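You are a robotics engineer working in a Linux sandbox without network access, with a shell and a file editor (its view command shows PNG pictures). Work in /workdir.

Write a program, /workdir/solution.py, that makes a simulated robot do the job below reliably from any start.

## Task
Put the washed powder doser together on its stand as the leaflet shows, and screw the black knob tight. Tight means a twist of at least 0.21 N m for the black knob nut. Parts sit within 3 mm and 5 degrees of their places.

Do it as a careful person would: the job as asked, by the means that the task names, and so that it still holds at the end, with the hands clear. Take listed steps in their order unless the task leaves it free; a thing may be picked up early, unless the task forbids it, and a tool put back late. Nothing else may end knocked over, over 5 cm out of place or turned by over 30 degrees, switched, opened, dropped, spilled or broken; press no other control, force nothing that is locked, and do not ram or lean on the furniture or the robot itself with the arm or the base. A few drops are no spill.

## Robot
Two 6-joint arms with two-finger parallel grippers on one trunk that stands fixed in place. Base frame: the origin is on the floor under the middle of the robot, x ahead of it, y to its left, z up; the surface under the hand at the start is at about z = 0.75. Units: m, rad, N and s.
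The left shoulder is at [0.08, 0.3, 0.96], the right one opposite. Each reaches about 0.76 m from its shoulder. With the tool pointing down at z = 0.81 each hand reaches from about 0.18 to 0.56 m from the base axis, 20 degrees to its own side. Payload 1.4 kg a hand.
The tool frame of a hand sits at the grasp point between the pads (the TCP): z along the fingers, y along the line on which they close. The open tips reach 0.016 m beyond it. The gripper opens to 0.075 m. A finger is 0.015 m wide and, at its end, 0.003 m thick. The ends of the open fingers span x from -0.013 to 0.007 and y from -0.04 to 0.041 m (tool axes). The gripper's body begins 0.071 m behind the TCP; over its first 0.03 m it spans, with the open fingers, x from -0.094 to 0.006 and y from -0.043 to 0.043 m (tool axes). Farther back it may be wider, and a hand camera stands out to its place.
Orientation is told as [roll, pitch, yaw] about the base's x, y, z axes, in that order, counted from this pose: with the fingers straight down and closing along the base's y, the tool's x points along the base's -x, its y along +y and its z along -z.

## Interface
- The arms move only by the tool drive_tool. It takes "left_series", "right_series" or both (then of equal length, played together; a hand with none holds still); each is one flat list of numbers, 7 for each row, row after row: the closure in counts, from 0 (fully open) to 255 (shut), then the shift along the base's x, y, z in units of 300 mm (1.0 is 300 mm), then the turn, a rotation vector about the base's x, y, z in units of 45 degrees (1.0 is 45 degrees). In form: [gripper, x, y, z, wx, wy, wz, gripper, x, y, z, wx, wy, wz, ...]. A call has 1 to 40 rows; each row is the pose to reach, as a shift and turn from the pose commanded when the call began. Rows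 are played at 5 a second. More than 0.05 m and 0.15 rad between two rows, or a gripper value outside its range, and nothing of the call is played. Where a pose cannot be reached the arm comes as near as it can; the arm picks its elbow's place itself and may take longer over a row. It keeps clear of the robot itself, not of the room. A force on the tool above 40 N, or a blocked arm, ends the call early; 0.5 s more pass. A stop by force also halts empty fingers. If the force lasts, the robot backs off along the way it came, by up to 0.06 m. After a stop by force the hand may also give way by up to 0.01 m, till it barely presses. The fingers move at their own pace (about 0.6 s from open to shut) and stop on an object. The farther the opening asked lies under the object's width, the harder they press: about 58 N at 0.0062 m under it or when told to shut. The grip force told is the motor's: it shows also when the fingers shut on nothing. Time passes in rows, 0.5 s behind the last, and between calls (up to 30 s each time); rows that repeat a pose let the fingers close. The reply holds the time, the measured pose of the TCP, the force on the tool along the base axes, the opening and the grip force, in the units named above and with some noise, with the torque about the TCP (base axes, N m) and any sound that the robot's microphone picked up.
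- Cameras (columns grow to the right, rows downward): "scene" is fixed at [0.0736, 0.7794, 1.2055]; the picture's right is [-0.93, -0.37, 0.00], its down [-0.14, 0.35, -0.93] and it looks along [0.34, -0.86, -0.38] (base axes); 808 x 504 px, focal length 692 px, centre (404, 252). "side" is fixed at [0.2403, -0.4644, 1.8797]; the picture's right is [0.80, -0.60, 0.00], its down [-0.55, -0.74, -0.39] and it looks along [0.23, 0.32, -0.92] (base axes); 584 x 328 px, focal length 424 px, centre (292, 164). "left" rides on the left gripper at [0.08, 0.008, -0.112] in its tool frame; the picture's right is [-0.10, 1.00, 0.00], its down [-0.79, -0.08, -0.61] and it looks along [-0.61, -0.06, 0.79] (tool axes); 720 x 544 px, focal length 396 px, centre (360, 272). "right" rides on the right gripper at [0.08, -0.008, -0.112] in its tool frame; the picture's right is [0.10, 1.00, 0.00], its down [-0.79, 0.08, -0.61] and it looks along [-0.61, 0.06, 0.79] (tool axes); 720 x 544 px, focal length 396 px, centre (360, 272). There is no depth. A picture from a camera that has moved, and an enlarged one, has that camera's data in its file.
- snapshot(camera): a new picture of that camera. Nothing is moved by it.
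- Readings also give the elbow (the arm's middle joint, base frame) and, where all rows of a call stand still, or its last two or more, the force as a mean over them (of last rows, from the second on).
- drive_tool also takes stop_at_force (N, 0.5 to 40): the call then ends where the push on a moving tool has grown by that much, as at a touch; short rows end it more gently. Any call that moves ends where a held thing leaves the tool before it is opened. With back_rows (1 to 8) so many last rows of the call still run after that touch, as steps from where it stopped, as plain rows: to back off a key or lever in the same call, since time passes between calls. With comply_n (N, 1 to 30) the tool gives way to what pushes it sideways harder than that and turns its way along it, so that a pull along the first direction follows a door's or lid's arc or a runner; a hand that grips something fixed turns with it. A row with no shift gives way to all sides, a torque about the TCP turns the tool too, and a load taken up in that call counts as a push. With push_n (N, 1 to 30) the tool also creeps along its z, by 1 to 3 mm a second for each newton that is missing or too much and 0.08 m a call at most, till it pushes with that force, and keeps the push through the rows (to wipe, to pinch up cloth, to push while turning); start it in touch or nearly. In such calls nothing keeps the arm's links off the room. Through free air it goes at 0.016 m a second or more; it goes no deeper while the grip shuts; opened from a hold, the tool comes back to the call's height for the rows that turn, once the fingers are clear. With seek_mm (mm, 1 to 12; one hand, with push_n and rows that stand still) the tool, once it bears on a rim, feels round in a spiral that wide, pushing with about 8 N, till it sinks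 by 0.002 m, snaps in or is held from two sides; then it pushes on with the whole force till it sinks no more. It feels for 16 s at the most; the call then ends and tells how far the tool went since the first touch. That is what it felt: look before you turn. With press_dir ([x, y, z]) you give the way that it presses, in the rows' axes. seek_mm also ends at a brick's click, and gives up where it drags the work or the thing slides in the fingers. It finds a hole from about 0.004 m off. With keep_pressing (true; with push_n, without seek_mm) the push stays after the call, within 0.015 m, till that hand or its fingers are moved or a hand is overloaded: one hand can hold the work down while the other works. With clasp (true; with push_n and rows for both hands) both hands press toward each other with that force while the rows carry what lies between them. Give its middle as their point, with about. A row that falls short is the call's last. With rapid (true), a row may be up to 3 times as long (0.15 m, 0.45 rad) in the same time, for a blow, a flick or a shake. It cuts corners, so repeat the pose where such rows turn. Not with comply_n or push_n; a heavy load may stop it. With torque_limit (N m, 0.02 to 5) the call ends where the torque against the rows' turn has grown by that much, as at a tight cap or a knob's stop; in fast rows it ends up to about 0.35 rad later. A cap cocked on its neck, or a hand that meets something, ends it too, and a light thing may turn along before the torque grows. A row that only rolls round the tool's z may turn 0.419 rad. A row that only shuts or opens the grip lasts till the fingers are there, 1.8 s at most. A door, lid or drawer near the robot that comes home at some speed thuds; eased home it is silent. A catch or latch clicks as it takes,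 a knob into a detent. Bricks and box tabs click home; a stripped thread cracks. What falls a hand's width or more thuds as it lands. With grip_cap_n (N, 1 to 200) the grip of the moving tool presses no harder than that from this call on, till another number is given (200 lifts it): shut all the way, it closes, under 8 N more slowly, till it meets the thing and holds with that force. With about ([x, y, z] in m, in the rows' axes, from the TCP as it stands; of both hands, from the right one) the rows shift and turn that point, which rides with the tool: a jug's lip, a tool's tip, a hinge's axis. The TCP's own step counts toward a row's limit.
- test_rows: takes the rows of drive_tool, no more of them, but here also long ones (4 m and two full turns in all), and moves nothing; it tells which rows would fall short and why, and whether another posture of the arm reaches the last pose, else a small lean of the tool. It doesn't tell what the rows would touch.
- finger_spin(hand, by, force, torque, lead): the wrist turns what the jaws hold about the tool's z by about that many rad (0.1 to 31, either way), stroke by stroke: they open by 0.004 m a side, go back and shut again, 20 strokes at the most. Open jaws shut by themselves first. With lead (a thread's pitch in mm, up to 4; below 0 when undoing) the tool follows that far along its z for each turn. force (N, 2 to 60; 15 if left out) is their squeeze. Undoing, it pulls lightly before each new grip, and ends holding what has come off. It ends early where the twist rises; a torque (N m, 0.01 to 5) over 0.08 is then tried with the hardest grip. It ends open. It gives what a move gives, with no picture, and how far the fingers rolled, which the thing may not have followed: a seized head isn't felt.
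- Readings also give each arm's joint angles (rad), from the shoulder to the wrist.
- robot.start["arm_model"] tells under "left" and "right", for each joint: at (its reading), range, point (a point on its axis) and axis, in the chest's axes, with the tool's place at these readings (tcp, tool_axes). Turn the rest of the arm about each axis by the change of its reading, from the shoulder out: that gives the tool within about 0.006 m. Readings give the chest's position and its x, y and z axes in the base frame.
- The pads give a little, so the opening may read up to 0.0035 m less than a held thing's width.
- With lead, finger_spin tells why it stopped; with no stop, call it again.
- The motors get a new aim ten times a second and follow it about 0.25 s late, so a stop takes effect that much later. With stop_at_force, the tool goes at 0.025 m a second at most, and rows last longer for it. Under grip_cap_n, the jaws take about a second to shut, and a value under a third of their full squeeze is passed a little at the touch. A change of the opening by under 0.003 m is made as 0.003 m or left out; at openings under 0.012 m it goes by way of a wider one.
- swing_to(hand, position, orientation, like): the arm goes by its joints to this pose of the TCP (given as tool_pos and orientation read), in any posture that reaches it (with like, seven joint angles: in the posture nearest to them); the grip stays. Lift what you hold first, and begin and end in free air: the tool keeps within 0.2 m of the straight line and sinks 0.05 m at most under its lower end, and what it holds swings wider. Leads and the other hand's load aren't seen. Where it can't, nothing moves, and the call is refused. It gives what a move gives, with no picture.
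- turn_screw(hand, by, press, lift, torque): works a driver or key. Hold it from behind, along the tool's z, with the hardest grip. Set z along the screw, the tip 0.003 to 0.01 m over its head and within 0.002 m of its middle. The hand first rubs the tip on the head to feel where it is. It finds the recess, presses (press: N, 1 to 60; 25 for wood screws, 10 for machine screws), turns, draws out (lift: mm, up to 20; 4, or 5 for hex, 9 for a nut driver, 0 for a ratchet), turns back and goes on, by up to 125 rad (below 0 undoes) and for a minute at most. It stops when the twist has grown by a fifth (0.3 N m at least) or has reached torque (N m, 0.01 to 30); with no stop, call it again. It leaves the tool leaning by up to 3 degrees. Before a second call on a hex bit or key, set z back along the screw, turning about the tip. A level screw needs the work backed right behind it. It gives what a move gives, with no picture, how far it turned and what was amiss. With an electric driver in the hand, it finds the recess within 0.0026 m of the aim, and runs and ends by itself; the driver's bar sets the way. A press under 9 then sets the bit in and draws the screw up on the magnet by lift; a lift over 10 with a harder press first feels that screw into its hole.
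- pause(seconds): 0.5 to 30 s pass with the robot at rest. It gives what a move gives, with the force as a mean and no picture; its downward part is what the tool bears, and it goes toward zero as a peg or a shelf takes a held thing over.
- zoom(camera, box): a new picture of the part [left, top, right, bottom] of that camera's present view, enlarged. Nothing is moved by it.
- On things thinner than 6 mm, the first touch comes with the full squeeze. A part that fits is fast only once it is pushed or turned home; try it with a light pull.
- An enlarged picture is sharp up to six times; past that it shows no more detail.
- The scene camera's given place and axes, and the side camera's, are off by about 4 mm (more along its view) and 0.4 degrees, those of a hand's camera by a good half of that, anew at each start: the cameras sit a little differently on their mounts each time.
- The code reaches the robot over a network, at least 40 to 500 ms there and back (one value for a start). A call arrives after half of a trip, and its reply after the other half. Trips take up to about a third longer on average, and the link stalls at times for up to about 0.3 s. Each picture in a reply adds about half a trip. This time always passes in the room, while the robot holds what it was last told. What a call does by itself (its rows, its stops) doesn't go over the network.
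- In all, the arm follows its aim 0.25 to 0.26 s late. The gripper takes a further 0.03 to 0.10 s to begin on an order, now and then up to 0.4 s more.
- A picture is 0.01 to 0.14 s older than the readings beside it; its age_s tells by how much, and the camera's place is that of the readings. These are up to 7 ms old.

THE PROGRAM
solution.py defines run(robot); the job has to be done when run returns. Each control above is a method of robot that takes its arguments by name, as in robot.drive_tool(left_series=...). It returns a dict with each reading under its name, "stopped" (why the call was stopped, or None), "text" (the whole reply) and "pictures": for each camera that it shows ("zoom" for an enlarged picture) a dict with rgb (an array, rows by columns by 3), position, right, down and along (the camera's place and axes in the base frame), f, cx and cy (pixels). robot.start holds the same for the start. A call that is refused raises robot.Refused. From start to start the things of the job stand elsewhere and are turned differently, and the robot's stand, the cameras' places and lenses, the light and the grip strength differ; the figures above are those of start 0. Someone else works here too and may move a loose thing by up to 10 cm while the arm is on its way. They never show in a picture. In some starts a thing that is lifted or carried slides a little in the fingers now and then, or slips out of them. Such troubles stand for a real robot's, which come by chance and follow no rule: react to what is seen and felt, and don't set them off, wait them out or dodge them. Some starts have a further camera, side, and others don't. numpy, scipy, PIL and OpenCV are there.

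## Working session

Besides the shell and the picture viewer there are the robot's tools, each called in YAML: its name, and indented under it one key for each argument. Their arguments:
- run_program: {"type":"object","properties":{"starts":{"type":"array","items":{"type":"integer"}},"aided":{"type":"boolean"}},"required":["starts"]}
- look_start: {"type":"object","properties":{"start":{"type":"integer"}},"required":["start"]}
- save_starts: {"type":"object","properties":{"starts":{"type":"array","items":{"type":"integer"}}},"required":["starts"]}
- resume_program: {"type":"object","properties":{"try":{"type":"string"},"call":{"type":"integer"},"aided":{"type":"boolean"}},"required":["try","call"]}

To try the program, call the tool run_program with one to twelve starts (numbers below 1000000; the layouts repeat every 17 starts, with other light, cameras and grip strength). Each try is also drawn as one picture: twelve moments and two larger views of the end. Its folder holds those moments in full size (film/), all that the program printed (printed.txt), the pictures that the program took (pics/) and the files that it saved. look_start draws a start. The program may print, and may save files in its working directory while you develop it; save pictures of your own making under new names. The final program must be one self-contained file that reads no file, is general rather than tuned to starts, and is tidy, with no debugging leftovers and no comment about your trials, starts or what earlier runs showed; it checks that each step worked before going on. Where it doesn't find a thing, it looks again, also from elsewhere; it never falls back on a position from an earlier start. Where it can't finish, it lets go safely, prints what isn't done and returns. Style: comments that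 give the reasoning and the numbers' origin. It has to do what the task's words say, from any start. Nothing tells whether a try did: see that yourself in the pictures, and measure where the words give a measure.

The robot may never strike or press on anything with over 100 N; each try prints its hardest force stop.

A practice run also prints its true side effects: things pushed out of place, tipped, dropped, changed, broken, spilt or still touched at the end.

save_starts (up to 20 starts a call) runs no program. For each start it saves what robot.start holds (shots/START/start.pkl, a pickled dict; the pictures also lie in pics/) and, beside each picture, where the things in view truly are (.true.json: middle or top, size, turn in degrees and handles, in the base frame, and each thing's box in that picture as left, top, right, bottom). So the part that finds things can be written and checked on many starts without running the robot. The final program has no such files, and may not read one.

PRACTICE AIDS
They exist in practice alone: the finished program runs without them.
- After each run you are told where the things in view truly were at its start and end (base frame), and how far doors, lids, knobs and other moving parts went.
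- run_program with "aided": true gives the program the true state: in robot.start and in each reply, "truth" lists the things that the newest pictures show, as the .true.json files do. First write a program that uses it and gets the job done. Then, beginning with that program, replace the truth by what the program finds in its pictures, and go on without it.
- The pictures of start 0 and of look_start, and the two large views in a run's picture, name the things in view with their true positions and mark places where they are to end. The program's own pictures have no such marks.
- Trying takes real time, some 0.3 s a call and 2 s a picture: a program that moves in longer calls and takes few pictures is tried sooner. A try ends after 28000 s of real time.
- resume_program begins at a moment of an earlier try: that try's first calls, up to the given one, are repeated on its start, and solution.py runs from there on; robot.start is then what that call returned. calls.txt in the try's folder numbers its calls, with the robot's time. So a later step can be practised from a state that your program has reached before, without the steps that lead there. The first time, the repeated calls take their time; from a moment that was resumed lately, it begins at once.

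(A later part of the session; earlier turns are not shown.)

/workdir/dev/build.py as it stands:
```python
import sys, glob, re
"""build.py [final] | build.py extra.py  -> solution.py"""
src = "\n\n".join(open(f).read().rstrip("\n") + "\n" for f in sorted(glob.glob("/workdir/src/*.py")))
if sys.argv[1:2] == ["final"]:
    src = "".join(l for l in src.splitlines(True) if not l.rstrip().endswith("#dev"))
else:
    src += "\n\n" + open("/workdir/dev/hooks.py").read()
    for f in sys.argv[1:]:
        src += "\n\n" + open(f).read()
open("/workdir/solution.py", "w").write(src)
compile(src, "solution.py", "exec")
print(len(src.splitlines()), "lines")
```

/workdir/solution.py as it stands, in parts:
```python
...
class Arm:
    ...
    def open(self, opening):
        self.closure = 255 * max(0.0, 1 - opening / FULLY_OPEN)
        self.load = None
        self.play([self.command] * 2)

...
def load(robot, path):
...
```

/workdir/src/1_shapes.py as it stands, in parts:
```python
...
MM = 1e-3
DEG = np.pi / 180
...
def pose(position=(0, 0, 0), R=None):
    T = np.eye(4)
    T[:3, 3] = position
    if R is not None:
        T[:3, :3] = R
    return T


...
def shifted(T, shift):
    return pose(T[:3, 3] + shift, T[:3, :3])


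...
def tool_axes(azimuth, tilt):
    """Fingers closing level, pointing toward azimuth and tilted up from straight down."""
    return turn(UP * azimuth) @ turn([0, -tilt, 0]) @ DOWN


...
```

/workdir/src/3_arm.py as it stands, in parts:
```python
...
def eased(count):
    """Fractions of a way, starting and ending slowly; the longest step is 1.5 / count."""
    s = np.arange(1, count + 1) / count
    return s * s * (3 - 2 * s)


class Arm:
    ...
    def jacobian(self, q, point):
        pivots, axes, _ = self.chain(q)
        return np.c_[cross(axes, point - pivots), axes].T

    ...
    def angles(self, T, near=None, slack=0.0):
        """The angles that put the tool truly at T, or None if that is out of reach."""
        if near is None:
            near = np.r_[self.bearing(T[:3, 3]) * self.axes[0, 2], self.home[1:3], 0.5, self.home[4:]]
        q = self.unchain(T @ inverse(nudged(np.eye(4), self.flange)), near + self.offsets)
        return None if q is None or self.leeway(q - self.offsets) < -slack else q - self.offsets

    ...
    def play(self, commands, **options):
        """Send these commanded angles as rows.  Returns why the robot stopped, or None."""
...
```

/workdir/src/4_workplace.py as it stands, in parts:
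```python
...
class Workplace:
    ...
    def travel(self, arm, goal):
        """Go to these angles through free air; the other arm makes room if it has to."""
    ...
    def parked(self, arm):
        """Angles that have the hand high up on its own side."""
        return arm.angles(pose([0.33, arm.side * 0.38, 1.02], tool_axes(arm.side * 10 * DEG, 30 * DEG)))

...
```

```bash
cd /workdir; grep -v "  drive" runs/008_start0/log.txt | cut -c1-260 | tail -n 130
```

```text
[128 446s] grasp miss [-0.8 -0.6 -1.4]
[134 469s] arrive right [ 1.0  1.0  1.0 -1.0  1.0  1.0] [-3.5  2.5  4.9  1.6  7.8  4.0]
[135 473s] arrive right [ 1.0  1.0  1.0 -1.0  1.0  1.0] [  3.1  -1.3   1.0  -0.7 -10.5  -1.1]
[137 476s] measure measuring cup [-34.6  14.7  24.1] yaw 96.3 lean 1.0 sd [0.1 0.1 0.0 3.0 3.4 0.1] moved [ -0.4  -0.2   0.3 -17.5  -3.3  -0.0] [(0.84, 415), (0.87, 1023), (0.69, 4), (0.74, 283), (0.92, 914)] [array([-0.1, -0.1, -0.3, -0.3, -3.0,  1.4]), array
[137 476s] lined up? [  5.2  -0.2 -15.7  15.7  -8.7  -2.7] aside 5.22 gap 4.06
[138 480s] arrive right [ 1.0  1.0  1.0 -1.0  1.0  1.0] [-0.8  1.5 -4.3  1.1 -0.2 -1.1]
[139 483s] arrive right [ 1.0  1.0  1.0 -1.0  1.0  1.0] [-1.2 -1.3  0.4  1.2  4.2 -1.9]
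[141 485s] measure measuring cup [-35.7  21.1  22.8] yaw 96.4 lean 0.4 sd [0.1 0.1 0.0 3.0 3.4 0.1] moved [ 1.2  0.9  1.2 -3.2 -2.5  0.0] [(0.83, 416), (0.87, 1027), (0.69, 4), (0.71, 306), (0.93, 1095)] [array([-0.1, -0.1, -0.3, -0.3, -3.2,  1.3]), array([-1.
[141 485s] lined up? [ -1.3  -0.9 -14.4   3.5   5.6  -3.4] aside 1.58 gap 2.84
[142 488s] arrive right [ 1.0  1.0  1.0 -1.0  1.0  1.0] [ 1.5 -1.4  2.3 -1.8 -1.5  1.0]
[143 491s] arrive right [ 1.0  1.0  1.0 -1.0  1.0  1.0] [ 0.9  1.7 -0.4  1.6 -2.3  3.4]
[145 494s] measure measuring cup [-32.7  19.8  24.3] yaw 96.1 lean 0.1 sd [0.1 0.1 0.0 3.0 3.5 0.1] moved [ 2.0  1.2  1.7 -0.7 -3.8  0.0] [(0.84, 414), (0.88, 1050), (0.69, 4), (0.7, 306), (0.93, 1110)] [array([-0.1, -0.2, -0.3, -0.3, -3.2,  1.6]), array([-1.1
[145 494s] lined up? [  0.2   2.0 -15.9   1.7   0.9   2.3] aside 1.96 gap 4.28
[146 497s] arrive right [ 1.0  1.0  1.0 -1.0  1.0  1.0] [-2.0 -0.3 -3.7 -7.5  3.1 -3.9]
[147 500s] arrive right [ 1.0  1.0  1.0 -1.0  1.0  1.0] [ 0.2  0.2  4.9  5.5 -5.7 -0.3]
[149 503s] measure measuring cup [-34.7  19.2  18.0] yaw 96.2 lean 0.4 sd [0.1 0.1 0.1 3.1 3.8 0.1] moved [ 1.1  1.1  1.3 -1.9 -7.2 -0.0] [(0.84, 364), (0.77, 1021), (0.74, 5), (0.83, 305), (0.9, 1104)] [array([ 0.3,  0.3, -0.6, -1.0, -3.6, -0.7]), array([-1.3
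[149 503s] lined up? [ 0.7 -0.0 -9.6  7.6  0.7 -0.9] aside 0.68 gap -1.99
[150 515s] lowered 9.61 -0.39 0.28
[156 529s] measure measuring cup [-34.6  19.3   8.6] yaw 96.2 lean 0.4 sd [0.1 0.1 0.1 3.7 4.2 0.1] moved [-0.6 -0.1  0.2 -0.8 -7.7  0.0] [(0.91, 405), (0.83, 1094), (0.6, 5), (0.81, 286), (0.87, 709)] [array([-0.4, -0.5, -0.4,  0.2, -4.0,  3.0]), array([-1.1,
[156 529s] SEATED measuring cup [-0.6 -0.1  0.2 -0.8 -7.7  0.0]
[156 529s] CHECKPOINT 4 call 156
[156 532s] PLAN measuring cup 1.03 right [13.0 25.0 33.8] 30.00 -1.18 [ 591.8 -126.4  843.4] yaw 19.2 lean 0.0
[159 542s] recheck measuring cup [ 395.4 -305.9  750.6] yaw -0.0 lean 0.2 was [ 396.7 -306.7  750.5] yaw -0.0 lean 0.2 0.91 188.09
[160 543s] arrive right [ 1.0  1.0  1.0 -1.0  1.0  1.0] [  1.2  -0.7   4.0  -2.4 -12.7   0.7]
[161 545s] arrive right [ 1.0  1.0  1.0 -1.0  1.0  1.0] [-1.7  1.5 -1.7 -0.3  5.2 -0.3]
[163 548s] recheck measuring cup [ 395.1 -304.0  749.6] yaw -0.0 lean 0.2 was [ 395.4 -305.9  750.6] yaw -0.0 lean 0.2 0.90 237.05
[163 548s] grasp miss [1.4 1.1 0.4]
[168 564s] arrive right [ 1.0  1.0  1.0 -1.0  1.0  1.0] [  1.2   0.9   5.3  -0.9 -11.5   2.6]
[169 567s] arrive right [ 1.0  1.0  1.0 -1.0  1.0  1.0] [ 1.9 -1.4  2.4  4.8 -4.6 -8.0]
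[171 570s] measure measuring cup [34.1 16.7 22.7] yaw 112.3 lean 1.4 sd [0.1 0.1 0.1 3.7 3.9 0.1] moved [-0.7  0.1  0.2 -5.4 14.9 -0.0] [(0.84, 337), (0.89, 862), (0.64, 49), (0.75, 319), (0.95, 1075), (0.77, 331)] [array([ 0.5,  1.6, -0.5, -4.2,  0.4, -5.3]),
[171 570s] lined up? [  3.4  -0.6 -14.3   9.3 -22.6  -8.0] aside 3.44 gap 2.65
[172 573s] arrive right [ 1.0  1.0  1.0 -1.0  1.0  1.0] [ 0.7  1.3 -5.9 -1.6  8.5  5.5]
[173 575s] arrive right [ 1.0  1.0  1.0 -1.0  1.0  1.0] [-0.9  0.2 -3.3 -1.4  1.3  2.5]
[175 578s] measure measuring cup [34.4 21.4 27.6] yaw 111.6 lean 0.3 sd [0.1 0.1 0.1 3.9 4.2 0.1] moved [ 0.6  0.9  0.9 -0.9 -6.1 -0.0] [(0.86, 344), (0.87, 938), (0.67, 50), (0.73, 292), (0.94, 1080), (0.77, 332)] [array([ 0.3,  1.3, -0.7, -4.0, -0.4, -4.4]),
[175 578s] lined up? [ -1.3  -0.1 -19.2  -1.4   5.8   3.4] aside 1.29 gap 7.58
[176 580s] arrive right [ 1.0  1.0  1.0 -1.0  1.0  1.0] [-2.3 -1.4  3.0 -6.1  3.0 -4.3]
[177 584s] arrive right [ 1.0  1.0  1.0 -1.0  1.0  1.0] [-0.7  0.7  3.6  2.8  2.5 -1.2]
[179 589s] measure measuring cup [36.9 18.3 19.2] yaw 111.8 lean 5.5 sd [0.1 0.1 0.1 3.6 4.0 0.1] moved [ -2.1  -0.9   0.2 -49.7  80.4   0.0] [(0.84, 333), (0.85, 914), (0.7, 46), (0.7, 311), (0.94, 1053), (0.76, 325)] [array([ 0.2,  1.4, -0.8, -4.5, -0.7, -4.
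[179 589s] lined up? [  1.9   2.3 -10.8  51.8 -80.1  -1.2] aside 2.97 gap -0.79
[180 596s] arrive right [ 1.0  1.0  1.0 -1.0  1.0  1.0] [ 2.4 -0.1 -4.5 -1.2 -6.5  2.8]
[181 598s] arrive right [ 1.0  1.0  1.0 -1.0  1.0  1.0] [ 0.2  1.1 -1.4  2.7  1.8  0.5]
[183 601s] measure measuring cup [35.9 20.3 24.0] yaw 111.8 lean 0.5 sd [0.1 0.1 0.1 3.8 4.2 0.1] moved [ 0.3  0.4 -0.7 -2.7  7.5 -0.0] [(0.89, 345), (0.88, 898), (0.91, 39), (0.72, 285), (0.93, 1072), (0.77, 316)] [array([ 0.4,  1.5, -0.6, -4.2,  0.2, -5.1]),
[183 601s] lined up? [ -0.2   1.3 -15.6   4.9  -7.1   0.8] aside 1.35 gap 3.97
[184 604s] arrive right [ 1.0  1.0  1.0 -1.0  1.0  1.0] [-1.4  0.1  0.5 -0.5 -1.9 -0.4]
[186 607s] measure measuring cup [34.8 21.7 22.7] yaw 111.8 lean 0.2 sd [0.1 0.1 0.1 3.7 4.2 0.1] moved [ 0.2  0.5  0.2 -1.3 -7.9 -0.0] [(0.9, 329), (0.86, 898), (0.86, 36), (0.75, 283), (0.95, 1060), (0.75, 315)] [array([ 0.3,  1.4, -0.7, -4.3, -0.3, -4.6]), 
[186 607s] lined up? [ -1.6   0.3 -14.3   0.2   4.1  -0.2] aside 1.62 gap 2.73
[187 610s] arrive right [ 1.0  1.0  1.0 -1.0  1.0  1.0] [ 0.9 -1.4  0.7  2.0 -4.1 -2.5]
[188 612s] arrive right [ 1.0  1.0  1.0 -1.0  1.0  1.0] [-1.1 -2.2 -4.1 -5.2  7.4 -3.5]
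[190 614s] measure measuring cup [31.8 21.3 27.8] yaw 112.0 lean 0.4 sd [0.1 0.1 0.1 3.9 4.4 0.1] moved [ 0.0  0.9  0.2 -1.4  0.4 -0.0] [(0.87, 330), (0.87, 924), (0.7, 43), (0.71, 265), (0.92, 1081), (0.74, 317)] [array([ 0.4,  1.4, -0.6, -4.1,  0.1, -4.6]), 
[190 615s] lined up? [ -1.3  -2.7 -19.4  -4.7   5.1  -3.0] aside 3.04 gap 7.79
[191 617s] arrive right [ 1.0  1.0  1.0 -1.0  1.0  1.0] [-0.5  2.6  1.9 -3.7 -2.3  4.0]
[192 620s] arrive right [ 1.0  1.0  1.0 -1.0  1.0  1.0] [ 0.4  0.4  0.9  4.3 -2.2 -2.1]
[194 623s] measure measuring cup [35.1 19.7 22.2] yaw 112.0 lean 0.3 sd [0.1 0.1 0.1 3.8 4.3 0.1] moved [ 0.1  0.7 -0.1 -0.2 -2.2 -0.0] [(0.88, 329), (0.86, 890), (0.85, 35), (0.72, 292), (0.94, 1066), (0.76, 315)] [array([ 0.4,  1.6, -0.5, -4.2,  0.3, -5.2]),
[194 623s] lined up? [  0.5   0.5 -13.8   4.0  -2.1  -2.1] aside 0.70 gap 2.19
[195 628s] lowered 13.79 3.79 5.54
[196 635s] lowered 5.54 -3.00 0.04
[202 645s] measure measuring cup [35.0 19.5  8.5] yaw 111.8 lean 0.2 sd [0.2 0.1 0.1 3.9 4.4 0.1] moved [-0.6 -0.4  0.1 -0.4 -3.7 -0.0] [(0.87, 399), (0.79, 944), (0.54, 44), (0.78, 266), (0.93, 924), (0.92, 383)] [array([ 0.8,  1.9,  0.2, -4.0,  2.5, -5.4]), 
[202 645s] SEATED measuring cup [-0.6 -0.4  0.1 -0.4 -3.7 -0.0]
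[202 645s] CHECKPOINT 5 call 202
[202 646s] PLAN measuring cup 0.00 right [13.0 25.0 33.8] 30.00 -10.02 [533.3 -89.2 843.4] yaw 34.0 lean 0.0
[205 658s] recheck measuring cup [ 405.3 -359.7  750.2] yaw 0.0 lean 0.2 was [ 406.9 -361.1  750.8] yaw 0.0 lean 0.1 0.92 188.90
[206 661s] arrive right [ 1.0  1.0  1.0 -1.0  1.0  1.0] [ 0.7 -0.4  1.5 -5.6 -7.5  1.5]
[208 666s] recheck measuring cup [ 405.4 -357.9  749.3] yaw 0.0 lean 0.2 was [ 405.3 -359.7  750.2] yaw 0.0 lean 0.2 0.86 235.56
[208 666s] grasp miss [ 1.1  0.5 -0.1]
[214 713s] arrive right [ 1.0  1.0  1.0 -1.0  1.0  1.0] [-1.0  0.1 -1.1 -6.2  3.1  0.6]
[216 717s] measure measuring cup [ -0.4 -38.6  27.5] yaw 126.6 lean 0.2 sd [0.1 0.1 0.1 3.4 3.6 0.1] moved [-0.4  0.1 -0.3 -8.7  3.8 -0.0] [(0.88, 362), (0.82, 1059), (0.6, 45), (0.78, 399), (0.85, 692), (0.56, 258), (0.81, 181)] [array([ 0.4,  0.6, -0.4, -1.5
[216 717s] lined up? [ -1.4  -0.5 -19.1   4.1  -1.5   0.8] aside 1.49 gap 7.52
[217 722s] arrive right [ 1.0  1.0  1.0 -1.0  1.0  1.0] [-1.4  0.8 -0.3  4.1 -1.6  1.9]
[218 729s] arrive right [ 1.0  1.0  1.0 -1.0  1.0  1.0] [ 1.3 -0.3  3.9 -2.5 -6.5 -6.7]
[220 738s] measure measuring cup [ -0.1 -41.8  18.6] yaw 127.0 lean 0.3 sd [0.1 0.1 0.1 3.7 3.9 0.1] moved [-0.6 -0.2 -0.8  0.5 -3.6  0.0] [(0.88, 343), (0.84, 1064), (0.62, 27), (0.78, 393), (0.82, 599), (0.65, 308), (0.77, 188)] [array([ 0.4,  0.7, -0.3, -1.
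[220 738s] lined up? [  1.7  -0.3 -10.2  -1.5  -4.5  -6.0] aside 1.77 gap -1.42
[221 753s] arrive right [ 1.0  1.0  1.0 -1.0  1.0  1.0] [-1.5  0.4 -4.3  0.3  8.3 -1.0]
[222 757s] arrive right [ 1.0  1.0  1.0 -1.0  1.0  1.0] [ 2.1 -1.3 -1.6  3.0 -1.4  1.9]
[224 760s] measure measuring cup [ -1.3 -41.9  25.4] yaw 126.5 lean 0.2 sd [0.1 0.1 0.1 3.5 3.6 0.1] moved [-0.2  0.4 -0.3  2.8  0.7 -0.0] [(0.87, 360), (0.82, 1060), (0.65, 35), (0.78, 398), (0.85, 666), (0.62, 262), (0.78, 190)] [array([ 0.6,  1.0, -0.5, -2.
[224 761s] lined up? [  1.9  -1.5 -17.0   1.9  -3.1   2.3] aside 2.41 gap 5.40
[225 766s] arrive right [ 1.0  1.0  1.0 -1.0  1.0  1.0] [-0.5  0.1  1.7 -2.4  0.2  4.0]
[227 770s] measure measuring cup [ -0.6 -39.4  21.5] yaw 126.4 lean 0.2 sd [0.1 0.1 0.1 3.4 3.6 0.1] moved [-0.3  0.2 -0.9  1.3 -2.6  0.0] [(0.87, 362), (0.84, 1061), (0.59, 32), (0.77, 394), (0.85, 647), (0.6, 282), (0.76, 182)] [array([ 0.3,  0.5, -0.4, -1.4
[227 770s] lined up? [ -0.6  -0.6 -13.1  -2.5   1.7   3.9] aside 0.88 gap 1.51
[228 776s] lowered 13.11 3.11 4.26
[229 789s] lowered 4.26 -3.00 0.30
[235 820s] measure measuring cup [  0.5 -40.8   8.6] yaw 126.6 lean 0.6 sd [0.1 0.1 0.1 3.5 3.7 0.1] moved [-0.9 -0.4  0.2 -9.2 -5.0  0.0] [(0.91, 418), (0.84, 1352), (0.6, 26), (0.77, 498), (0.85, 723), (0.66, 337), (0.75, 293)] [array([ 0.3,  0.6, -0.2, -1.5
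[235 820s] SEATED measuring cup [-0.9 -0.4  0.2 -9.2 -5.0  0.0]
[235 820s] CHECKPOINT 6 call 235
[235 821s] PLAN yellow top plate 0.38 right [14.0 14.5 28.0] 35.00 -3.14 [573.3 -90.9 867.0] yaw 27.6 lean 0.0
[238 830s] recheck yellow top plate [ 562.6 -328.6  750.4] yaw 4.9 lean 0.2 was [ 563.3 -327.4  750.7] yaw 5.1 lean 0.1 0.93 502.74
[239 833s] arrive right [ 1.0  1.0 -1.0 -1.0  1.0  1.0] [ 1.9 -1.1  0.4 -2.8  0.2 -6.1]
[240 836s] arrive right [ 1.0  1.0 -1.0 -1.0  1.0  1.0] [-0.4  0.5 -3.4 -2.8  6.3 -0.7]
[242 840s] recheck yellow top plate [ 562.3 -325.8  749.3] yaw 5.2 lean 0.2 was [ 562.6 -328.6  750.4] yaw 4.9 lean 0.2 0.94 597.04
[242 840s] grasp miss [0.2 2.0 1.1]
[247 875s] arrive right [ 1.0  1.0  1.0 -1.0  1.0  1.0] [ 0.6  2.5  5.7  1.0 -9.7 -1.7]
[248 879s] arrive right [ 1.0  1.0  1.0 -1.0  1.0  1.0] [-0.3 -1.2 -7.4 -2.8  3.8 -2.8]
[250 883s] measure yellow top plate [-1.6  0.4 71.3] yaw 120.4 lean 0.3 sd [0.1 0.1 0.0 0.8 0.9 1.4] moved [-0.4  0.5  0.9  2.4 -4.6  3.7] [(0.96, 1094), (0.7, 278), (0.0, 0), (0.49, 76), (0.93, 278), (0.95, 237), (0.2, 33), (0.49, 288)] [array([ 0.3, -1.4,  0
[250 883s] lined up? [ -0.4  -1.5 -39.3  -4.7   2.3  -3.5] aside 1.67 gap 13.82
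[251 888s] arrive right [ 1.0  1.0  1.0 -1.0  1.0  1.0] [ 0.8 -0.2  5.8  4.8 -1.5 -0.5]
[252 892s] arrive right [ 1.0  1.0  1.0 -1.0  1.0  1.0] [ 1.6  1.3  1.0 -0.9 -7.5  1.3]
[254 896s] measure yellow top plate [ 1.3 -1.6 59.6] yaw 120.0 lean 0.3 sd [0.1 0.1 0.0 0.9 1.0 1.4] moved [ -0.1   0.1   0.1   2.5 -11.9  -2.6] [(0.95, 1129), (0.61, 297), (0.0, 0), (0.67, 66), (0.89, 238), (0.95, 177), (0.2, 2), (0.37, 197)] [array([ 0.3, -1
[254 896s] lined up? [  1.7   1.2 -27.6  -1.2  -5.0   2.6] aside 2.13 gap 2.15
[255 901s] arrive right [ 1.0  1.0  1.0 -1.0  1.0  1.0] [-0.2 -0.3 -1.6 -3.2  3.2 -2.3]
[257 904s] measure yellow top plate [-0.3  0.1 62.6] yaw 120.3 lean 0.2 sd [0.1 0.1 0.0 0.9 0.9 1.4] moved [-0.8  0.2  0.3 -0.0 -9.3 -0.1] [(0.96, 1121), (0.71, 268), (0.0, 0), (0.43, 67), (0.9, 234), (0.95, 201), (1.0, 3), (0.37, 236)] [array([ 0.2, -1.3,  0.
[257 904s] lined up? [ -0.1  -0.3 -30.6  -2.2   2.9  -2.0] aside 0.30 gap 5.10
[258 910s] lowered 30.60 19.50 19.56
[259 918s] lowered 19.56 9.56 10.15
[260 936s] lowered 10.15 0.15 1.58
[266 953s] measure yellow top plate [-0.1 -0.0 32.1] yaw 120.6 lean 0.1 sd [0.0 0.0 0.0 0.9 1.0 1.2] moved [-0.0  0.1  0.1 -1.8  1.2  8.0] [(0.94, 1071), (0.8, 423), (0.0, 0), (0.54, 38), (0.88, 74), (0.83, 152), (0.9, 136), (0.45, 191)] [array([-0.4, -2.0,  0
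[266 953s] SEATED yellow top plate [-0.0  0.1  0.1 -1.8  1.2  8.0]
[266 953s] CHECKPOINT 7 call 266
[266 954s] PLAN powder hopper 1.37 right [36.0 50.0 82.0] 45.00 -58.40 [613.2 -92.7 880.5] yaw -92.6 lean 0.0
[269 966s] recheck powder hopper [ 527.6 -494.4  750.7] yaw 175.9 lean 0.3 was [ 527.4 -492.4  751.6] yaw 176.2 lean 0.2 0.92 435.34
[270 969s] arrive right [-1.0  1.0 -1.0 -1.0 -1.0 -1.0] [  3.6  -2.6   3.7  -0.1 -15.2   1.1]
[271 972s] arrive right [-1.0  1.0 -1.0 -1.0 -1.0 -1.0] [-1.7  1.5 -1.4  0.8  4.5  0.9]
[272 973s] recheck powder hopper [ 527.3 -493.8  749.7] yaw 175.9 lean 0.3 was [ 527.6 -494.4  750.7] yaw 175.9 lean 0.3 0.90 584.13
[274 978s] recheck powder hopper [ 527.4 -493.8  749.7] yaw 175.9 lean 0.3 was [ 527.3 -493.8  749.7] yaw 175.9 lean 0.3 0.96 638.34
[274 978s] grasp miss [0.8 0.1 0.2]
[279 1023s] arrive right [ 1.0 -1.0  1.0 -1.0  1.0  1.0] [  0.7   2.5   3.9   2.0 -19.3   1.2]
[280 1027s] arrive right [ 1.0 -1.0  1.0 -1.0  1.0  1.0] [ 0.7 -0.4  2.8  4.1 -1.7 -2.3]
[282 1031s] measure powder hopper [ 0.8 38.2 63.0] yaw 0.4 lean 0.7 sd [0.0 0.1 0.1 0.8 1.0 0.9] moved [-0.2 -0.1 -0.1  2.2  8.2  5.0] [(0.92, 1296), (0.95, 349), (0.0, 0), (0.58, 85), (0.56, 116), (0.8, 175), (0.9, 53), (0.4, 106), (0.93, 796)] [array([ 0.8, 
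[282 1031s] lined up? [  1.8   0.7 -17.5   3.6 -11.1  -7.8] aside 2.27 gap 0.51
[283 1037s] arrive right [ 1.0 -1.0  1.0 -1.0  1.0  1.0] [ 0.7 -1.0 -2.8  0.2  5.2  0.7]
[284 1042s] arrive right [ 1.0 -1.0  1.0 -1.0  1.0  1.0] [ 0.8  0.8  1.4 -4.3 -6.8  2.9]
[286 1046s] measure powder hopper [ 0.4 38.9 64.8] yaw -0.1 lean 0.4 sd [0.1 0.1 0.1 0.7 1.0 0.9] moved [ 0.9  0.9  2.7  1.4 -2.9  1.1] [(0.94, 1295), (0.95, 371), (0.0, 0), (0.65, 85), (0.55, 116), (0.81, 175), (0.93, 53), (0.41, 106), (0.94, 795)] [array([ 0
[286 1046s] lined up? [  1.1   0.4 -19.3  -4.4  -5.3   2.2] aside 1.26 gap 2.30
[287 1052s] arrive right [ 1.0 -1.0  1.0 -1.0  1.0  1.0] [-0.0 -0.7  1.6  5.0 -2.7 -1.0]
[289 1056s] measure powder hopper [-0.6 40.1 64.2] yaw 0.1 lean 0.3 sd [0.1 0.1 0.1 0.7 1.0 0.9] moved [ 1.0  0.7  2.3  2.1 -2.2  1.1] [(0.92, 1295), (0.92, 370), (0.0, 0), (0.56, 85), (0.55, 116), (0.8, 176), (0.91, 53), (0.4, 106), (0.95, 795)] [array([ 0.7,
[289 1056s] lined up? [ -0.1  -0.6 -18.7   4.4  -2.6  -2.1] aside 0.65 gap 1.71
[290 1062s] lowered 18.71 8.71 15.92
[291 1073s] wiggled 15.92 3.91
[292 1078s] lowered 3.91 -3.00 0.30
[298 1094s] measure powder hopper [-0.3 40.7 45.0] yaw -0.0 lean 0.1 sd [0.1 0.1 0.1 0.9 0.9 1.0] moved [ 0.7  0.2 -0.5 -1.4  1.4 -0.8] [(0.74, 1176), (0.88, 293), (0.0, 0), (0.34, 85), (0.56, 116), (0.6, 67), (0.84, 24), (0.41, 106), (0.93, 530)] [array([ 0.8
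[298 1095s] SEATED powder hopper [ 0.7  0.2 -0.5 -1.4  1.4 -0.8]
[298 1095s] CHECKPOINT 8 call 298
```

```bash
cd /workdir; cat runs/008_start2/log.txt | grep -v "  drive" | cut -c1-260; ls runs/008_start2 runs/008_start2/pics runs/008_start0 | head -150
```

```text
[6 19s] find_stand left [ 537.6 -193.9  830.4] yaw -103.0 lean 0.8
[8 30s] find_stand left [ 538.5 -194.0  843.9] yaw -102.2 lean 0.2
[10 36s] find_stand left [ 542.8 -195.7  835.6] yaw -102.2 lean 0.7
[12 42s] find_stand left [ 542.2 -193.7  836.4] yaw -101.9 lean 0.2
[16 50s] fingers left [-1.0 -1.3  1.1] 0.97
[18 57s] find_stand right [ 547.8 -176.2  842.2] yaw -100.4 lean 1.2
[20 66s] find_stand right [ 543.3 -192.9  837.4] yaw -102.0 lean 0.3
[22 77s] find_stand right [ 537.5 -195.6  834.5] yaw -102.6 lean 0.4
[24 85s] find_stand right [ 540.5 -193.4  834.6] yaw -102.4 lean 0.2
[28 98s] fingers right [-4.4  2.0 -0.8] 0.97
[28 98s] stand [ 536.5 -196.5  835.0] yaw -102.5 lean 0.0 [(array([  9.8,  18.3, -21.1,  15.4,  -1.5,  12.8]), array([-0.2,  0.1, -0.0,  5.5, -2.2, -0.7])), (array([-15.7,  -9.6,  13.9,  20.4,   8.6,  16.1]), array([-0.1,  0.1,  0.1, -1.8, -4.0,  0.1]))]
[28 111s] vote white wear plate [595.1  16.3 751.3] yaw -67.9 lean 0.2 182.96
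[28 111s] vote white wear plate [593.7  16.0 750.1] yaw -67.5 lean 0.2 141.18
[28 114s] vote yellow top plate [ 483.2 -410.4  750.8] yaw -2.3 lean 0.2 273.95
[28 118s] vote blue cup wheel [523.9 127.0 748.4] yaw 20.4 lean 0.5 571.48
[28 118s] vote blue cup wheel [523.9 127.0 748.5] yaw 20.4 lean 0.5 568.29
[28 122s] vote outlet spout [386.3   2.9 749.3] yaw -0.0 lean 0.1 87.33
[28 126s] vote measuring cup [ 394.7 -254.7  750.2] yaw -0.0 lean 0.1 108.52
[28 126s] vote measuring cup [ 330.2 -380.9  750.0] yaw 0.0 lean 0.2 31.04
[28 126s] vote measuring cup [ 356.0 -442.4  749.1] yaw 0.0 lean 0.1 28.12
[28 126s] vote measuring cup [ 390.2 -247.9  750.3] yaw -0.0 lean 0.1 -21.87
[28 128s] vote black knob nut [ 383.8 -111.4  750.5] yaw -0.0 lean 0.0 66.24
[56 259s] Traceback (most recent call last):
  File "solution.py", line 1561, in run
    job.survey(); job.search(); save(job, "0")
                  ~~~~~~~~~~^^
  File "solution.py", line 1189, in search
    raise Trouble("the %s was not found" % self.missing()[0].name)
<run_path>.Trouble: the powder hopper was not found

runs/008_start0:
calls.txt
film
film.png
log.txt
ov_031_recheck.jpg
ov_035_recheck.jpg
ov_037_recheck.jpg
ov_039_recheck.jpg
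ov_047_measure.jpg
ov_051_measure.jpg
ov_061_measure.jpg
ov_064_recheck.jpg
ov_067_recheck.jpg
ov_077_measure.jpg
ov_081_measure.jpg
ov_085_measure.jpg
ov_097_measure.jpg
ov_100_recheck.jpg
ov_104_recheck.jpg
ov_111_measure.jpg
ov_120_measure.jpg
ov_124_recheck.jpg
ov_128_recheck.jpg
ov_137_measure.jpg
ov_141_measure.jpg
ov_145_measure.jpg
ov_149_measure.jpg
ov_156_measure.jpg
ov_159_recheck.jpg
ov_163_recheck.jpg
ov_171_measure.jpg
ov_175_measure.jpg
ov_179_measure.jpg
ov_183_measure.jpg
ov_186_measure.jpg
ov_190_measure.jpg
ov_194_measure.jpg
ov_202_measure.jpg
ov_205_recheck.jpg
ov_208_recheck.jpg
ov_216_measure.jpg
ov_220_measure.jpg
ov_224_measure.jpg
ov_227_measure.jpg
ov_235_measure.jpg
ov_238_recheck.jpg
ov_242_recheck.jpg
ov_250_measure.jpg
ov_254_measure.jpg
ov_257_measure.jpg
ov_266_measure.jpg
ov_269_recheck.jpg
ov_272_recheck.jpg
ov_274_recheck.jpg
ov_282_measure.jpg
ov_286_measure.jpg
ov_289_measure.jpg
ov_298_measure.jpg
pics
printed.txt
solution.py
state_0.pkl
state_1.pkl
state_2.pkl
state_3.pkl
state_4.pkl
state_5.pkl
state_6.pkl
state_7.pkl
state_8.pkl

runs/008_start2:
calls.txt
film
film.png
log.txt
pics
printed.txt
solution.py

runs/008_start2/pics:
000_left.json
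000_left.png
000_right.json
000_right.png
000_scene.json
000_scene.png
000_side.json
000_side.png
008_left.json
008_left.png
011_left.json
011_left.png
014_left.json
014_left.png
016_left.json
016_left.png
019_left.json
019_left.png
021_left.json
021_left.png
024_right.json
024_right.png
027_right.json
027_right.png
030_right.json
030_right.png
033_right.json
033_right.png
036_right.json
036_right.png
038_right.json
038_right.png
041_left.json
041_left.png
043_left.json
043_left.png
046_left.json
046_left.png
049_left.json
049_left.png
051_left.json
051_left.png
054_left.json
054_left.png
056_left.json
056_left.png
059_right.json
059_right.png
061_right.json
061_right.png
064_right.json
064_right.png
066_right.json
066_right.png
069_right.json
069_right.png
071_right.json
071_right.png
074_right.json
074_right.png
```

View /workdir/runs/008_start0/ov_298_measure.jpg

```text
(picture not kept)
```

```bash
cd /workdir; tail -n 12 runs/008_start0/calls.txt | cut -c1-300; grep "  drive" runs/008_start0/log.txt | sed -n '95,135p' | cut -c1-250; cat runs/008_start0/printed.txt | tail -n 40 | cut -c1-400
```

```text
287 577.8 s drive_tool
288 578.1 s zoom
289 578.5 s snapshot
290 581.1 s drive_tool
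291 585.1 s drive_tool
292 587.1 s drive_tool
293 588.3 s drive_tool
294 589.5 s drive_tool
295 591.7 s drive_tool
296 593.9 s drive_tool
297 594.2 s zoom
298 594.6 s zoom
[135 473s]   drive right 6 t=322 [591.9 -55.5 905.4] w=24.8 lead [ 3.6  7.8 -8.5 -5.6  8.8  5.0] F [-4.1 -2.9 -1.6] Mz 0.04  
[138 480s]   drive right 5 t=325 [597.5 -58.0 909.0] w=24.8 lead [  6.8   7.7   7.7 -20.8  11.0   9.2] F [-1.8 -0.3 -1.5] Mz 0.03  
[139 483s]   drive right 5 t=327 [598.0 -55.2 904.3] w=24.8 lead [  5.0   1.9  15.3 -19.2   8.8  10.9] F [ 0.5  0.8 -0.5] Mz 0.02  
[142 488s]   drive right 5 t=330 [595.4 -54.9 902.6] w=24.8 lead [ 1.3  5.6 -0.2 -8.4  6.3  5.5] F [-0.3  0.5 -1.0] Mz 0.06  
[143 491s]   drive right 6 t=332 [596.1 -58.0 905.3] w=24.8 lead [ 3.1 11.1 -7.7 -9.1  4.9  4.5] F [-4.9 -3.0 -1.9] Mz 0.03  
[146 497s]   drive right 5 t=335 [598.9 -55.8 908.4] w=24.8 lead [  6.4   5.3  15.2 -18.8  13.4   7.3] F [0.2 0.9 0.7] Mz 0.04  
[147 500s]   drive right 5 t=337 [596.6 -56.3 899.9] w=24.8 lead [  5.8  -3.3  14.8 -17.3  11.0   8.7] F [ 1.7  0.6 -0.5] Mz -0.01  
[150 515s]   drive right 6 t=340 [595.8 -56.0 890.3] w=24.8 lead [  4.5  -0.2  11.3 -17.9   9.8   8.4] F [2.3 1.1 0.8] Mz 0.01  
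[151 520s]   drive right 2 t=341 [595.9 -56.2 891.4] w=24.8 lead [  2.1 -16.5   2.3  -6.4   0.7   1.6] F [2.1 1.8 0.1] Mz 0.01  
[152 523s]   drive right 2 t=343 [595.9 -56.3 891.0] w=39.6 lead [  2.3 -16.2   0.3  -4.6   0.8   1.8] F [0.5 0.6 0.6] Mz 0.00  
[153 525s]   drive right 7 t=345 [591.2 -58.0 911.9] w=39.6 lead [  1.3 -24.6   7.2  11.2   0.5   2.1] F [ 0.5 -0.6  0.0] Mz 0.02  
[154 526s]   drive right 7 t=347 [578.0 -63.8 949.6] w=39.6 lead [  0.3 -28.1  -2.8   3.7  -1.1   1.3] F [ 0.4 -0.1 -0.7] Mz 0.01  
[157 537s]   drive right 2 t=353 [577.5 -64.0 949.2] w=39.6 lead [  0.3 -28.1  -2.8   3.7  -1.1   1.3] F [ 0.2  0.5 -0.8] Mz -0.01  
[158 541s]   drive right 19 t=357 [ 375.3 -304.2  851.5] w=39.6 lead [ -5.3  -8.7   4.4 -12.4   6.3   3.3] F [3.1 0.5 0.1] Mz -0.01  
[160 543s]   drive right 5 t=360 [ 380.8 -304.9  822.1] w=39.6 lead [  0.8   9.2   5.0 -10.2   7.7   4.5] F [ 0.0 -0.9  1.3] Mz 0.01  
[161 545s]   drive right 5 t=362 [ 383.6 -307.1  827.9] w=39.6 lead [  6.4  11.2   9.5 -11.5  11.0   9.4] F [-0.7 -0.1  1.1] Mz 0.03  
[162 547s]   drive right 7 t=364 [ 390.7 -305.1  791.7] w=39.6 lead [ 7.4 12.0  0.1 -2.6 16.8  8.8] F [-1.2 -0.2  1.7] Mz 0.06  
[164 551s]   drive right 3 t=366 [ 390.4 -304.6  791.2] w=24.8 lead [ 3.1 10.4  0.5 -3.5 10.5  5.1] F [-0.9 -0.3  1.3] Mz 0.00  
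[165 554s]   drive right 7 t=368 [ 386.1 -303.9  823.9] w=24.8 lead [  1.0 -20.7  -7.9  -6.6   8.2   1.3] F [-0.1  0.2 -1.9] Mz 0.02  
[166 559s]   drive right 20 t=373 [ 589.7 -129.1  914.6] w=24.8 lead [  5.4  10.0 -11.7   4.5  -2.3  -6.2] F [-3.2 -1.7 -1.9] Mz 0.01  
[167 562s]   drive left 8 t=376 [ 468.8  -33.5 1006.5] w=75.1 lead [ 4.4  7.9 -6.8  6.5  5.9  3.9] F [-1.7  2.1 -0.7] Mz -0.01  
[168 564s]   drive right 5 t=378 [ 586.3 -128.8  897.3] w=24.8 lead [ 7.6  3.7 -2.1 -9.1 11.8  5.3] F [ 0.0  0.9 -0.2] Mz 0.01  
[169 567s]   drive right 6 t=380 [ 585.5 -126.5  900.2] w=24.8 lead [ 3.6  3.8 -9.8 -7.5 11.0 10.2] F [ 1.3  0.4 -0.2] Mz 0.03  
[172 573s]   drive right 5 t=383 [ 587.4 -128.7  906.9] w=24.8 lead [  4.4  20.2 -18.5  -6.5   6.9   6.6] F [ 1.9  0.6 -0.6] Mz 0.03  
[173 575s]   drive right 5 t=384 [ 589.0 -127.6  904.3] w=24.8 lead [  5.4  17.9  -1.7 -19.3   7.0   4.9] F [-1.8 -1.0 -0.4] Mz 0.03  
[176 580s]   drive right 5 t=388 [ 590.2 -126.0  896.9] w=24.8 lead [ 5.4 10.8 -4.3 -3.6 12.7  6.4] F [-0.8 -1.0 -1.3] Mz 0.06  
[177 584s]   drive right 5 t=389 [ 588.5 -128.2  896.3] w=24.8 lead [  6.2   9.7 -17.2  11.8  10.7   9.8] F [2.1 0.8 1.8] Mz 0.03  
[180 596s]   drive right 5 t=392 [ 584.8 -128.1  904.6] w=24.8 lead [ 5.0 16.6 -9.3 -9.0  9.3  4.4] F [-3.7 -1.4 -1.3] Mz 0.05  
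[181 598s]   drive right 5 t=394 [ 587.0 -129.2  901.5] w=24.8 lead [  5.8  20.6 -10.8 -10.6   7.0   6.5] F [-3.1 -0.7 -0.1] Mz 0.01  
[184 604s]   drive right 5 t=397 [ 588.0 -128.2  898.9] w=24.8 lead [  7.0   9.8   0.7 -14.5   7.7   6.8] F [-0.4  0.4 -0.3] Mz 0.03  
[187 610s]   drive right 5 t=400 [ 585.7 -126.5  898.9] w=24.8 lead [  3.5   8.4   1.3 -16.9   5.9   6.6] F [ 1.6 -0.4  0.4] Mz 0.06  
[188 612s]   drive right 5 t=402 [ 587.7 -125.7  903.7] w=24.8 lead [  1.3  11.1   9.5 -19.1   8.9   6.0] F [ 0.6 -0.1 -1.1] Mz -0.02  
[191 617s]   drive right 5 t=405 [ 587.2 -130.6  897.4] w=24.8 lead [  6.8   9.9   3.5 -12.6  12.5   5.2] F [-1.2 -0.6 -0.3] Mz 0.01  
[192 620s]   drive right 5 t=407 [ 586.3 -128.4  898.4] w=24.8 lead [  6.6   8.2   4.2 -15.1  10.8   8.7] F [ 2.2 -0.4 -0.4] Mz 0.01  
[195 628s]   drive right 6 t=410 [ 586.0 -128.3  889.8] w=24.8 lead [  6.1  14.2  -2.0 -10.9  10.4   8.5] F [ 0.5  0.5 -0.2] Mz 0.01  
[196 635s]   drive right 5 t=412 [ 586.0 -128.3  884.3] w=24.8 lead [  6.0  12.2   7.5 -20.1  10.3   8.4] F [-0.6  0.0 -0.1] Mz 0.02  
[197 638s]   drive right 2 t=414 [ 585.8 -128.2  885.9] w=24.8 lead [  1.9  -5.7   0.2 -12.7   0.0   0.9] F [-1.2 -0.6 -0.3] Mz 0.00  
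[198 640s]   drive right 2 t=415 [ 585.8 -128.3  885.9] w=40.0 lead [  2.3  -6.4   1.9 -14.7   0.9   1.9] F [ 0.4  0.6 -0.3] Mz 0.05  
[199 641s]   drive right 7 t=417 [ 583.2 -129.1  904.1] w=40.0 lead [  1.5 -21.2   4.6  16.2  -0.6   0.9] F [1.9 0.4 0.3] Mz 0.01  
[200 642s]   drive right 7 t=420 [ 568.4 -134.5  940.6] w=40.0 lead [  2.3 -24.4  -3.3   4.7   0.5   0.5] F [-0.3 -0.4 -1.3] Mz 0.02  
[203 651s]   drive right 2 t=423 [ 568.0 -134.8  940.4] w=40.0 lead [  2.3 -24.8  -1.6   1.4   0.6   0.5] F [-0.2  0.3 -0.1] Mz 0.02  
```

```bash
cd /workdir; ls -la runs/005_start0 runs/006_start8 | head -40; tail -n 70 runs/006_start8/solution.py | cut -c1-200
```

```text
runs/005_start0:
total 34976
drwxr-xr-x  4 agent agent     4096 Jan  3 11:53 .
drwxr-xr-x 15 agent agent     4096 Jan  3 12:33 ..
-rw-r--r--  1 agent agent     3580 Jan  1  1970 calls.txt
drwxr-xr-x  2 agent agent     4096 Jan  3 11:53 film
-rw-r--r--  1 agent agent  1371613 Jan  1  1970 film.png
-rw-r--r--  1 agent agent 34417468 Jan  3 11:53 log.pkl
drwxr-xr-x  2 agent agent     4096 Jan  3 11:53 pics
-rw-r--r--  1 agent agent        0 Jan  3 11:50 printed.txt
-rw-r--r--  1 agent agent     2465 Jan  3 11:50 solution.py

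runs/006_start8:
total 7916
drwxr-xr-x  4 agent agent    4096 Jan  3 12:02 .
drwxr-xr-x 15 agent agent    4096 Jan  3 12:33 ..
-rw-r--r--  1 agent agent     201 Jan  1  1970 calls.txt
drwxr-xr-x  2 agent agent    4096 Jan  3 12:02 film
-rw-r--r--  1 agent agent  879596 Jan  1  1970 film.png
-rw-r--r--  1 agent agent 7198604 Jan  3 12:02 log.pkl
drwxr-xr-x  2 agent agent    4096 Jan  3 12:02 pics
-rw-r--r--  1 agent agent       0 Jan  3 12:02 printed.txt
-rw-r--r--  1 agent agent    1174 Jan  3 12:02 solution.py
import numpy as np, pickle
from scipy.spatial.transform import Rotation as Rot
DOWN=np.diag([-1.,1,-1])
def rv(v): return Rot.from_rotvec(v).as_matrix()
def proj(c,p):
    d=np.array(p)-np.array(c['position']); z=d@np.array(c['along'])
    return c['cx']+c['f']*(d@np.array(c['right']))/z, c['cy']+c['f']*(d@np.array(c['down']))/z, z
def run(robot):
    LOG=[];c=robot.start['pictures']['scene']
    look=np.array([.42,.3,1.0])-c['position'];az=np.arctan2(look[1],look[0])+np.pi/2;el=np.arcsin(-look[2]/np.linalg.norm(look))
    for k,(yaw,g) in enumerate(((0,0),(-np.pi/2,0),(-np.pi/2,150))):
        O=rv([0,0,az])@rv([-el,0,0])@rv([0,0,yaw])
        try: r=robot.swing_to(hand='left',position=[.42,.3,.96],orientation=Rot.from_matrix(O).as_euler('xyz').tolist())
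        except robot.Refused as e: print(e);continue
        r=robot.drive_tool(left_series=[g,0,0,0,0,0,0]*5)
        u,v,z=proj(c,np.array([.42,.3,.96])+O@np.array([0.02,0,.1]));h=.15*c['f']/z
        LOG.append((r,robot.zoom(camera='scene',box=[int(u-h*1.6),int(v-h),int(u+h*1.6),int(v+h)])['pictures']['zoom'],robot.snapshot(camera='left')['pictures']['left']))
    pickle.dump(LOG,open('log.pkl','wb'))
```

```bash
cd /workdir; cat dev/m2.py | head -60; head -c 5000 runs/006_start8/printed.txt
```

```text
from m1 import *
par=dict(L=102,F=70,B=70,t=8,sr=5,sh=57.3,sc=1.4,px=86,py=40,pr=9,ph=45,lh=58,lr=4,rh=64,rr=4,c=1.2,e=40,h=12.25,hc=1,lo=102,li=94,lf=60,lb=60,H=86,bc=1)
O=[[View(Z[s][1]['scene','stand']),rz(y),np.array(p)] for s,y,p in ((2,-101.7,[.5413,-.1876,.8391]),(6,-96.2,[.5752,-.1438,.8374]),(7,-76.4,[.5924,.0495,.8308]))]
free=[n for n in par if n not in('px','bc')]
par,ims=fit(stand,par,free,O,reaches=(4,4,10,10,7,7,7,5,5,4,3,3,2,2,2),psig=.02,rigid=2)
for o in O: print(o[2].round(4),Rot.from_matrix(o[1]).as_euler('xyz',True).round(1))
Image.fromarray(np.hstack([ims[0][:,200:700],ims[2]])).save('/tmp/b.png')
```

```bash
cd /workdir; cat runs/005_start0/solution.py | cut -c1-220; python3 - <<'E'
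import pickle
D=pickle.load(open('runs/008_start0/state_8.pkl','rb'))
print(D['loose'], D['stand'])
for a in D['arms']: print({k:v for k,v in a.items() if k in('q','command','centre','band','closure','opening','limits')})
E
```

```text
import numpy as np, pickle
from scipy.spatial.transform import Rotation as Rot
DOWN=np.diag([-1.,1,-1])
def rv(v): return Rot.from_rotvec(v).as_matrix()
def ori(az,tilt): return rv([0,0,az])@rv([0,-tilt,0])@DOWN
LOG=[]
class H:
    def __init__(s,robot,n):
        s.r=robot;s.n=n;s.read(robot.start);s.cp,s.cR=s.p.copy(),s.R.copy();s.g=0
    def read(s,r):
        s.p=np.array(r[s.n+'_tool_pos']);s.R=Rot.from_euler('xyz',r[s.n+'_orientation']).as_matrix()@DOWN;s.last=r
    def rows(s,poses,tag='',**k):
        rows=[]
        for p,R in poses: rows+=[s.g,*((p-s.cp)/.3),*(Rot.from_matrix(R@s.cR.T).as_rotvec()/(np.pi/4))]
        r=s.r.drive_tool(**{s.n+'_series':[float(x) for x in rows]},**k);s.read(r);s.cp,s.cR=poses[-1][0].copy(),poses[-1][1].copy()
        LOG.append((tag,s.n,s.cp,s.cR,r));return r
    def go(s,p,R,tag=''):
        p=np.array(p);w=Rot.from_matrix(R@s.cR.T).as_rotvec();n=int(max(np.linalg.norm(p-s.cp)/.03,np.linalg.norm(w)/.1))+1
        return s.rows([(s.cp+(p-s.cp)*k/n,rv(w*k/n)@s.cR) for k in range(1,n+1)],tag)
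    def snap(s,tag):
        r=s.r.snapshot(camera=s.n);LOG.append((tag,s.n,s.cp,s.cR,r))
def run(robot):
    L,R=H(robot,'left'),H(robot,'right')
    L.go([.4,.35,1.0],ori(0,.5))
    R.go([.45,-.3,.98],ori(0,.5))
    c=np.array([.57,-.08,.97]);O=ori(.35,.7)
    R.go(c,O,'arrive')
    R.rows([(c,O)]*5,'wait')
    for ax in range(3):
        e=np.eye(3)[ax]*.001
        for k in list(range(2,13,2))+list(range(10,-13,-2))+list(range(-10,1,2)): R.go(c+e*k,O,f'step{ax}')
    rng=np.random.default_rng(0)
    for amp in (0,.008,.016):
      for i in range(4):
        d=rng.normal(size=3);d*=.03/np.linalg.norm(d)
        R.go(c+d,O,'away');R.go(c,O,'back')
        if amp:
            n=16;R.rows([(c+amp*(1-k/n)*np.array([np.cos(k*np.pi/2),np.sin(k*np.pi/2),(-1)**k*.8]),O) for k in range(n+1)],f'dither{amp}')
    for h,sg in ((R,-1),(L,1)):
        for i in range(14):
            tilt=rng.uniform(.15,.9);az=-sg*rng.uniform(.15,.75)
            O=ori(az,tilt);look=O@np.array([-.61,0,.79]);look=look*.75+O[:,2]*.35;look/=np.linalg.norm(look)
            cam=np.array([.6,-.05,.85])-look*rng.uniform(.24,.32)
            p=cam-O@np.array([.08,0,-.112]);p[2]=max(p[2],.95)
            h.go(p,O,'look');h.snap('pic')
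        if h is R:
            h.go([.45,-.3,1.],ori(0,.6))
    L.go([.4,.35,1.0],ori(0,.5))
    LOG.append(('scene','',0,0,robot.snapshot(camera='scene')))
    pickle.dump(LOG,open('log.pkl','wb'))
[('black knob nut', array([[ 9.99999733e-01,  2.14159888e-06,  7.30176361e-04,
         4.51527561e-01],
       [-2.73241721e-06,  9.99999673e-01,  8.09144661e-04,
        -1.45659679e-02],
       [-7.30174389e-04, -8.09146441e-04,  9.99999406e-01,
         7.49929786e-01],
       [ 0.00000000e+00,  0.00000000e+00,  0.00000000e+00,
         1.00000000e+00]]))] [[-0.04524763  0.9989758   0.          0.5732591 ]
 [-0.9989758  -0.04524763  0.         -0.09090137]
 [ 0.          0.          1.          0.835     ]
 [ 0.          0.          0.          1.        ]]
{'limits': array([[-2.58309,  3.01942],
       [-1.53589,  2.05949],
       [ 0.03491,  3.05433],
       [-1.53589,  1.53589],
       [ 0.03491,  3.10669],
       [-2.05949,  2.05949]]), 'q': array([ 0.47011812,  0.61896993,  0.86673247,  1.01816285,  1.3404923 ,
       -0.26631831]), 'opening': 0.0751, 'command': array([ 0.47435247,  0.59904072,  0.87365626,  1.01517281,  1.34751777,
       -0.26316132]), 'closure': 0.0, 'centre': array([-0.00102591, -0.00826655,  0.00080527,  0.00354028, -0.00119635,
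       -0.00259473]), 'band': array([0.00526026, 0.01166266, 0.00611852, 0.00653033, 0.00822181,
       0.00575172])}
{'limits': array([[-2.58309,  3.01942],
       [-1.53589,  2.05949],
       [ 0.03491,  3.05433],
       [-1.53589,  1.53589],
       [ 0.03491,  3.10669],
       [-2.05949,  2.05949]]), 'q': array([ 0.34489953,  0.59625691,  1.08890905,  0.5401966 ,  1.37363529,
       -0.16578651]), 'opening': 0.0751, 'command': array([ 0.33991972,  0.56675953,  1.08953014,  0.54381127,  1.36119528,
       -0.17254964]), 'closure': 0.0, 'centre': array([-0.00093453, -0.01022091,  0.01054292, -0.00437506, -0.00148546,
        0.00058964]), 'band': array([0.00404529, 0.01927646, 0.00992183, 0.00798973, 0.01095454,
       0.00735277])}
```

```bash
cd /workdir; cat > dev/r3.py <<'E'
import traceback
def run(robot):
    job = load(robot, "/workdir/runs/008_start0/state_8.pkl")
    L, R = job.arms
    job.travel(L, job.parked(L))
    rng = np.random.default_rng(0)
    OUT = []
    T0_ = pose([0.56, -0.26, 0.99], tool_axes(0.1, 45 * DEG))
    job.travel(R, R.angles(T0_))
    band = np.array([4.5, 18, 10, 10, 9, 7]) * 1e-3
    centre = np.array([0, -10, 5, -4, 0, 0]) * 1e-3
    ways = np.array([1, 1, 1, -1, 1, 1.])
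    def variants(q):
        lead = centre + ways * band
        def back(run): return q - ways * run + centre - ways * band
        def fwd(run, fr): return [q - ways * run * (1 - f) + lead for f in fr]
        yield "A", [back(.012)] * 2 + fwd(.012, [.5, 1, 1])
        yield "B", [back(.03)] * 2 + fwd(.03, list(eased(5)) + [1])
        yield "C", [back(.03)] * 2 + fwd(.03, [.33, .67, 1, 1])
        yield "D", [back(.025)] * 2 + fwd(.025, [1, 1])
        yield "E", [back(.025)] * 2 + fwd(.025, list(np.linspace(0, 1, 11)) + [1])
        yield "F", [q + centre + ways * (band + .02) * (-1) ** k * (1 - k / 12) for k in range(13)]
        yield "G", [q + centre + ways * (band + .012) * np.cos(k * np.pi / 2) * (1 - k / 20) for k in range(21)]
        yield "H", [q + centre + ways * band * 3 * (-1) ** k * (1 - k / 8) for k in range(9)]
    for n in range(9):
        q = R.angles(shifted(T0_, rng.uniform(-4, 4, 3) * MM), R.q)
        V = list(variants(q))
        for k in rng.permutation(len(V)):
            name, cmds = V[k]
            R.play(cmds)
            OUT.append((name, q, R.command, R.q, R.jacobian(q + R.offsets, T0_[:3, 3])))
    pickle.dump(OUT, open("out.pkl", "wb"))
E
python3 dev/build.py dev/state.py dev/r3.py
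```

```text
1588 lines
```

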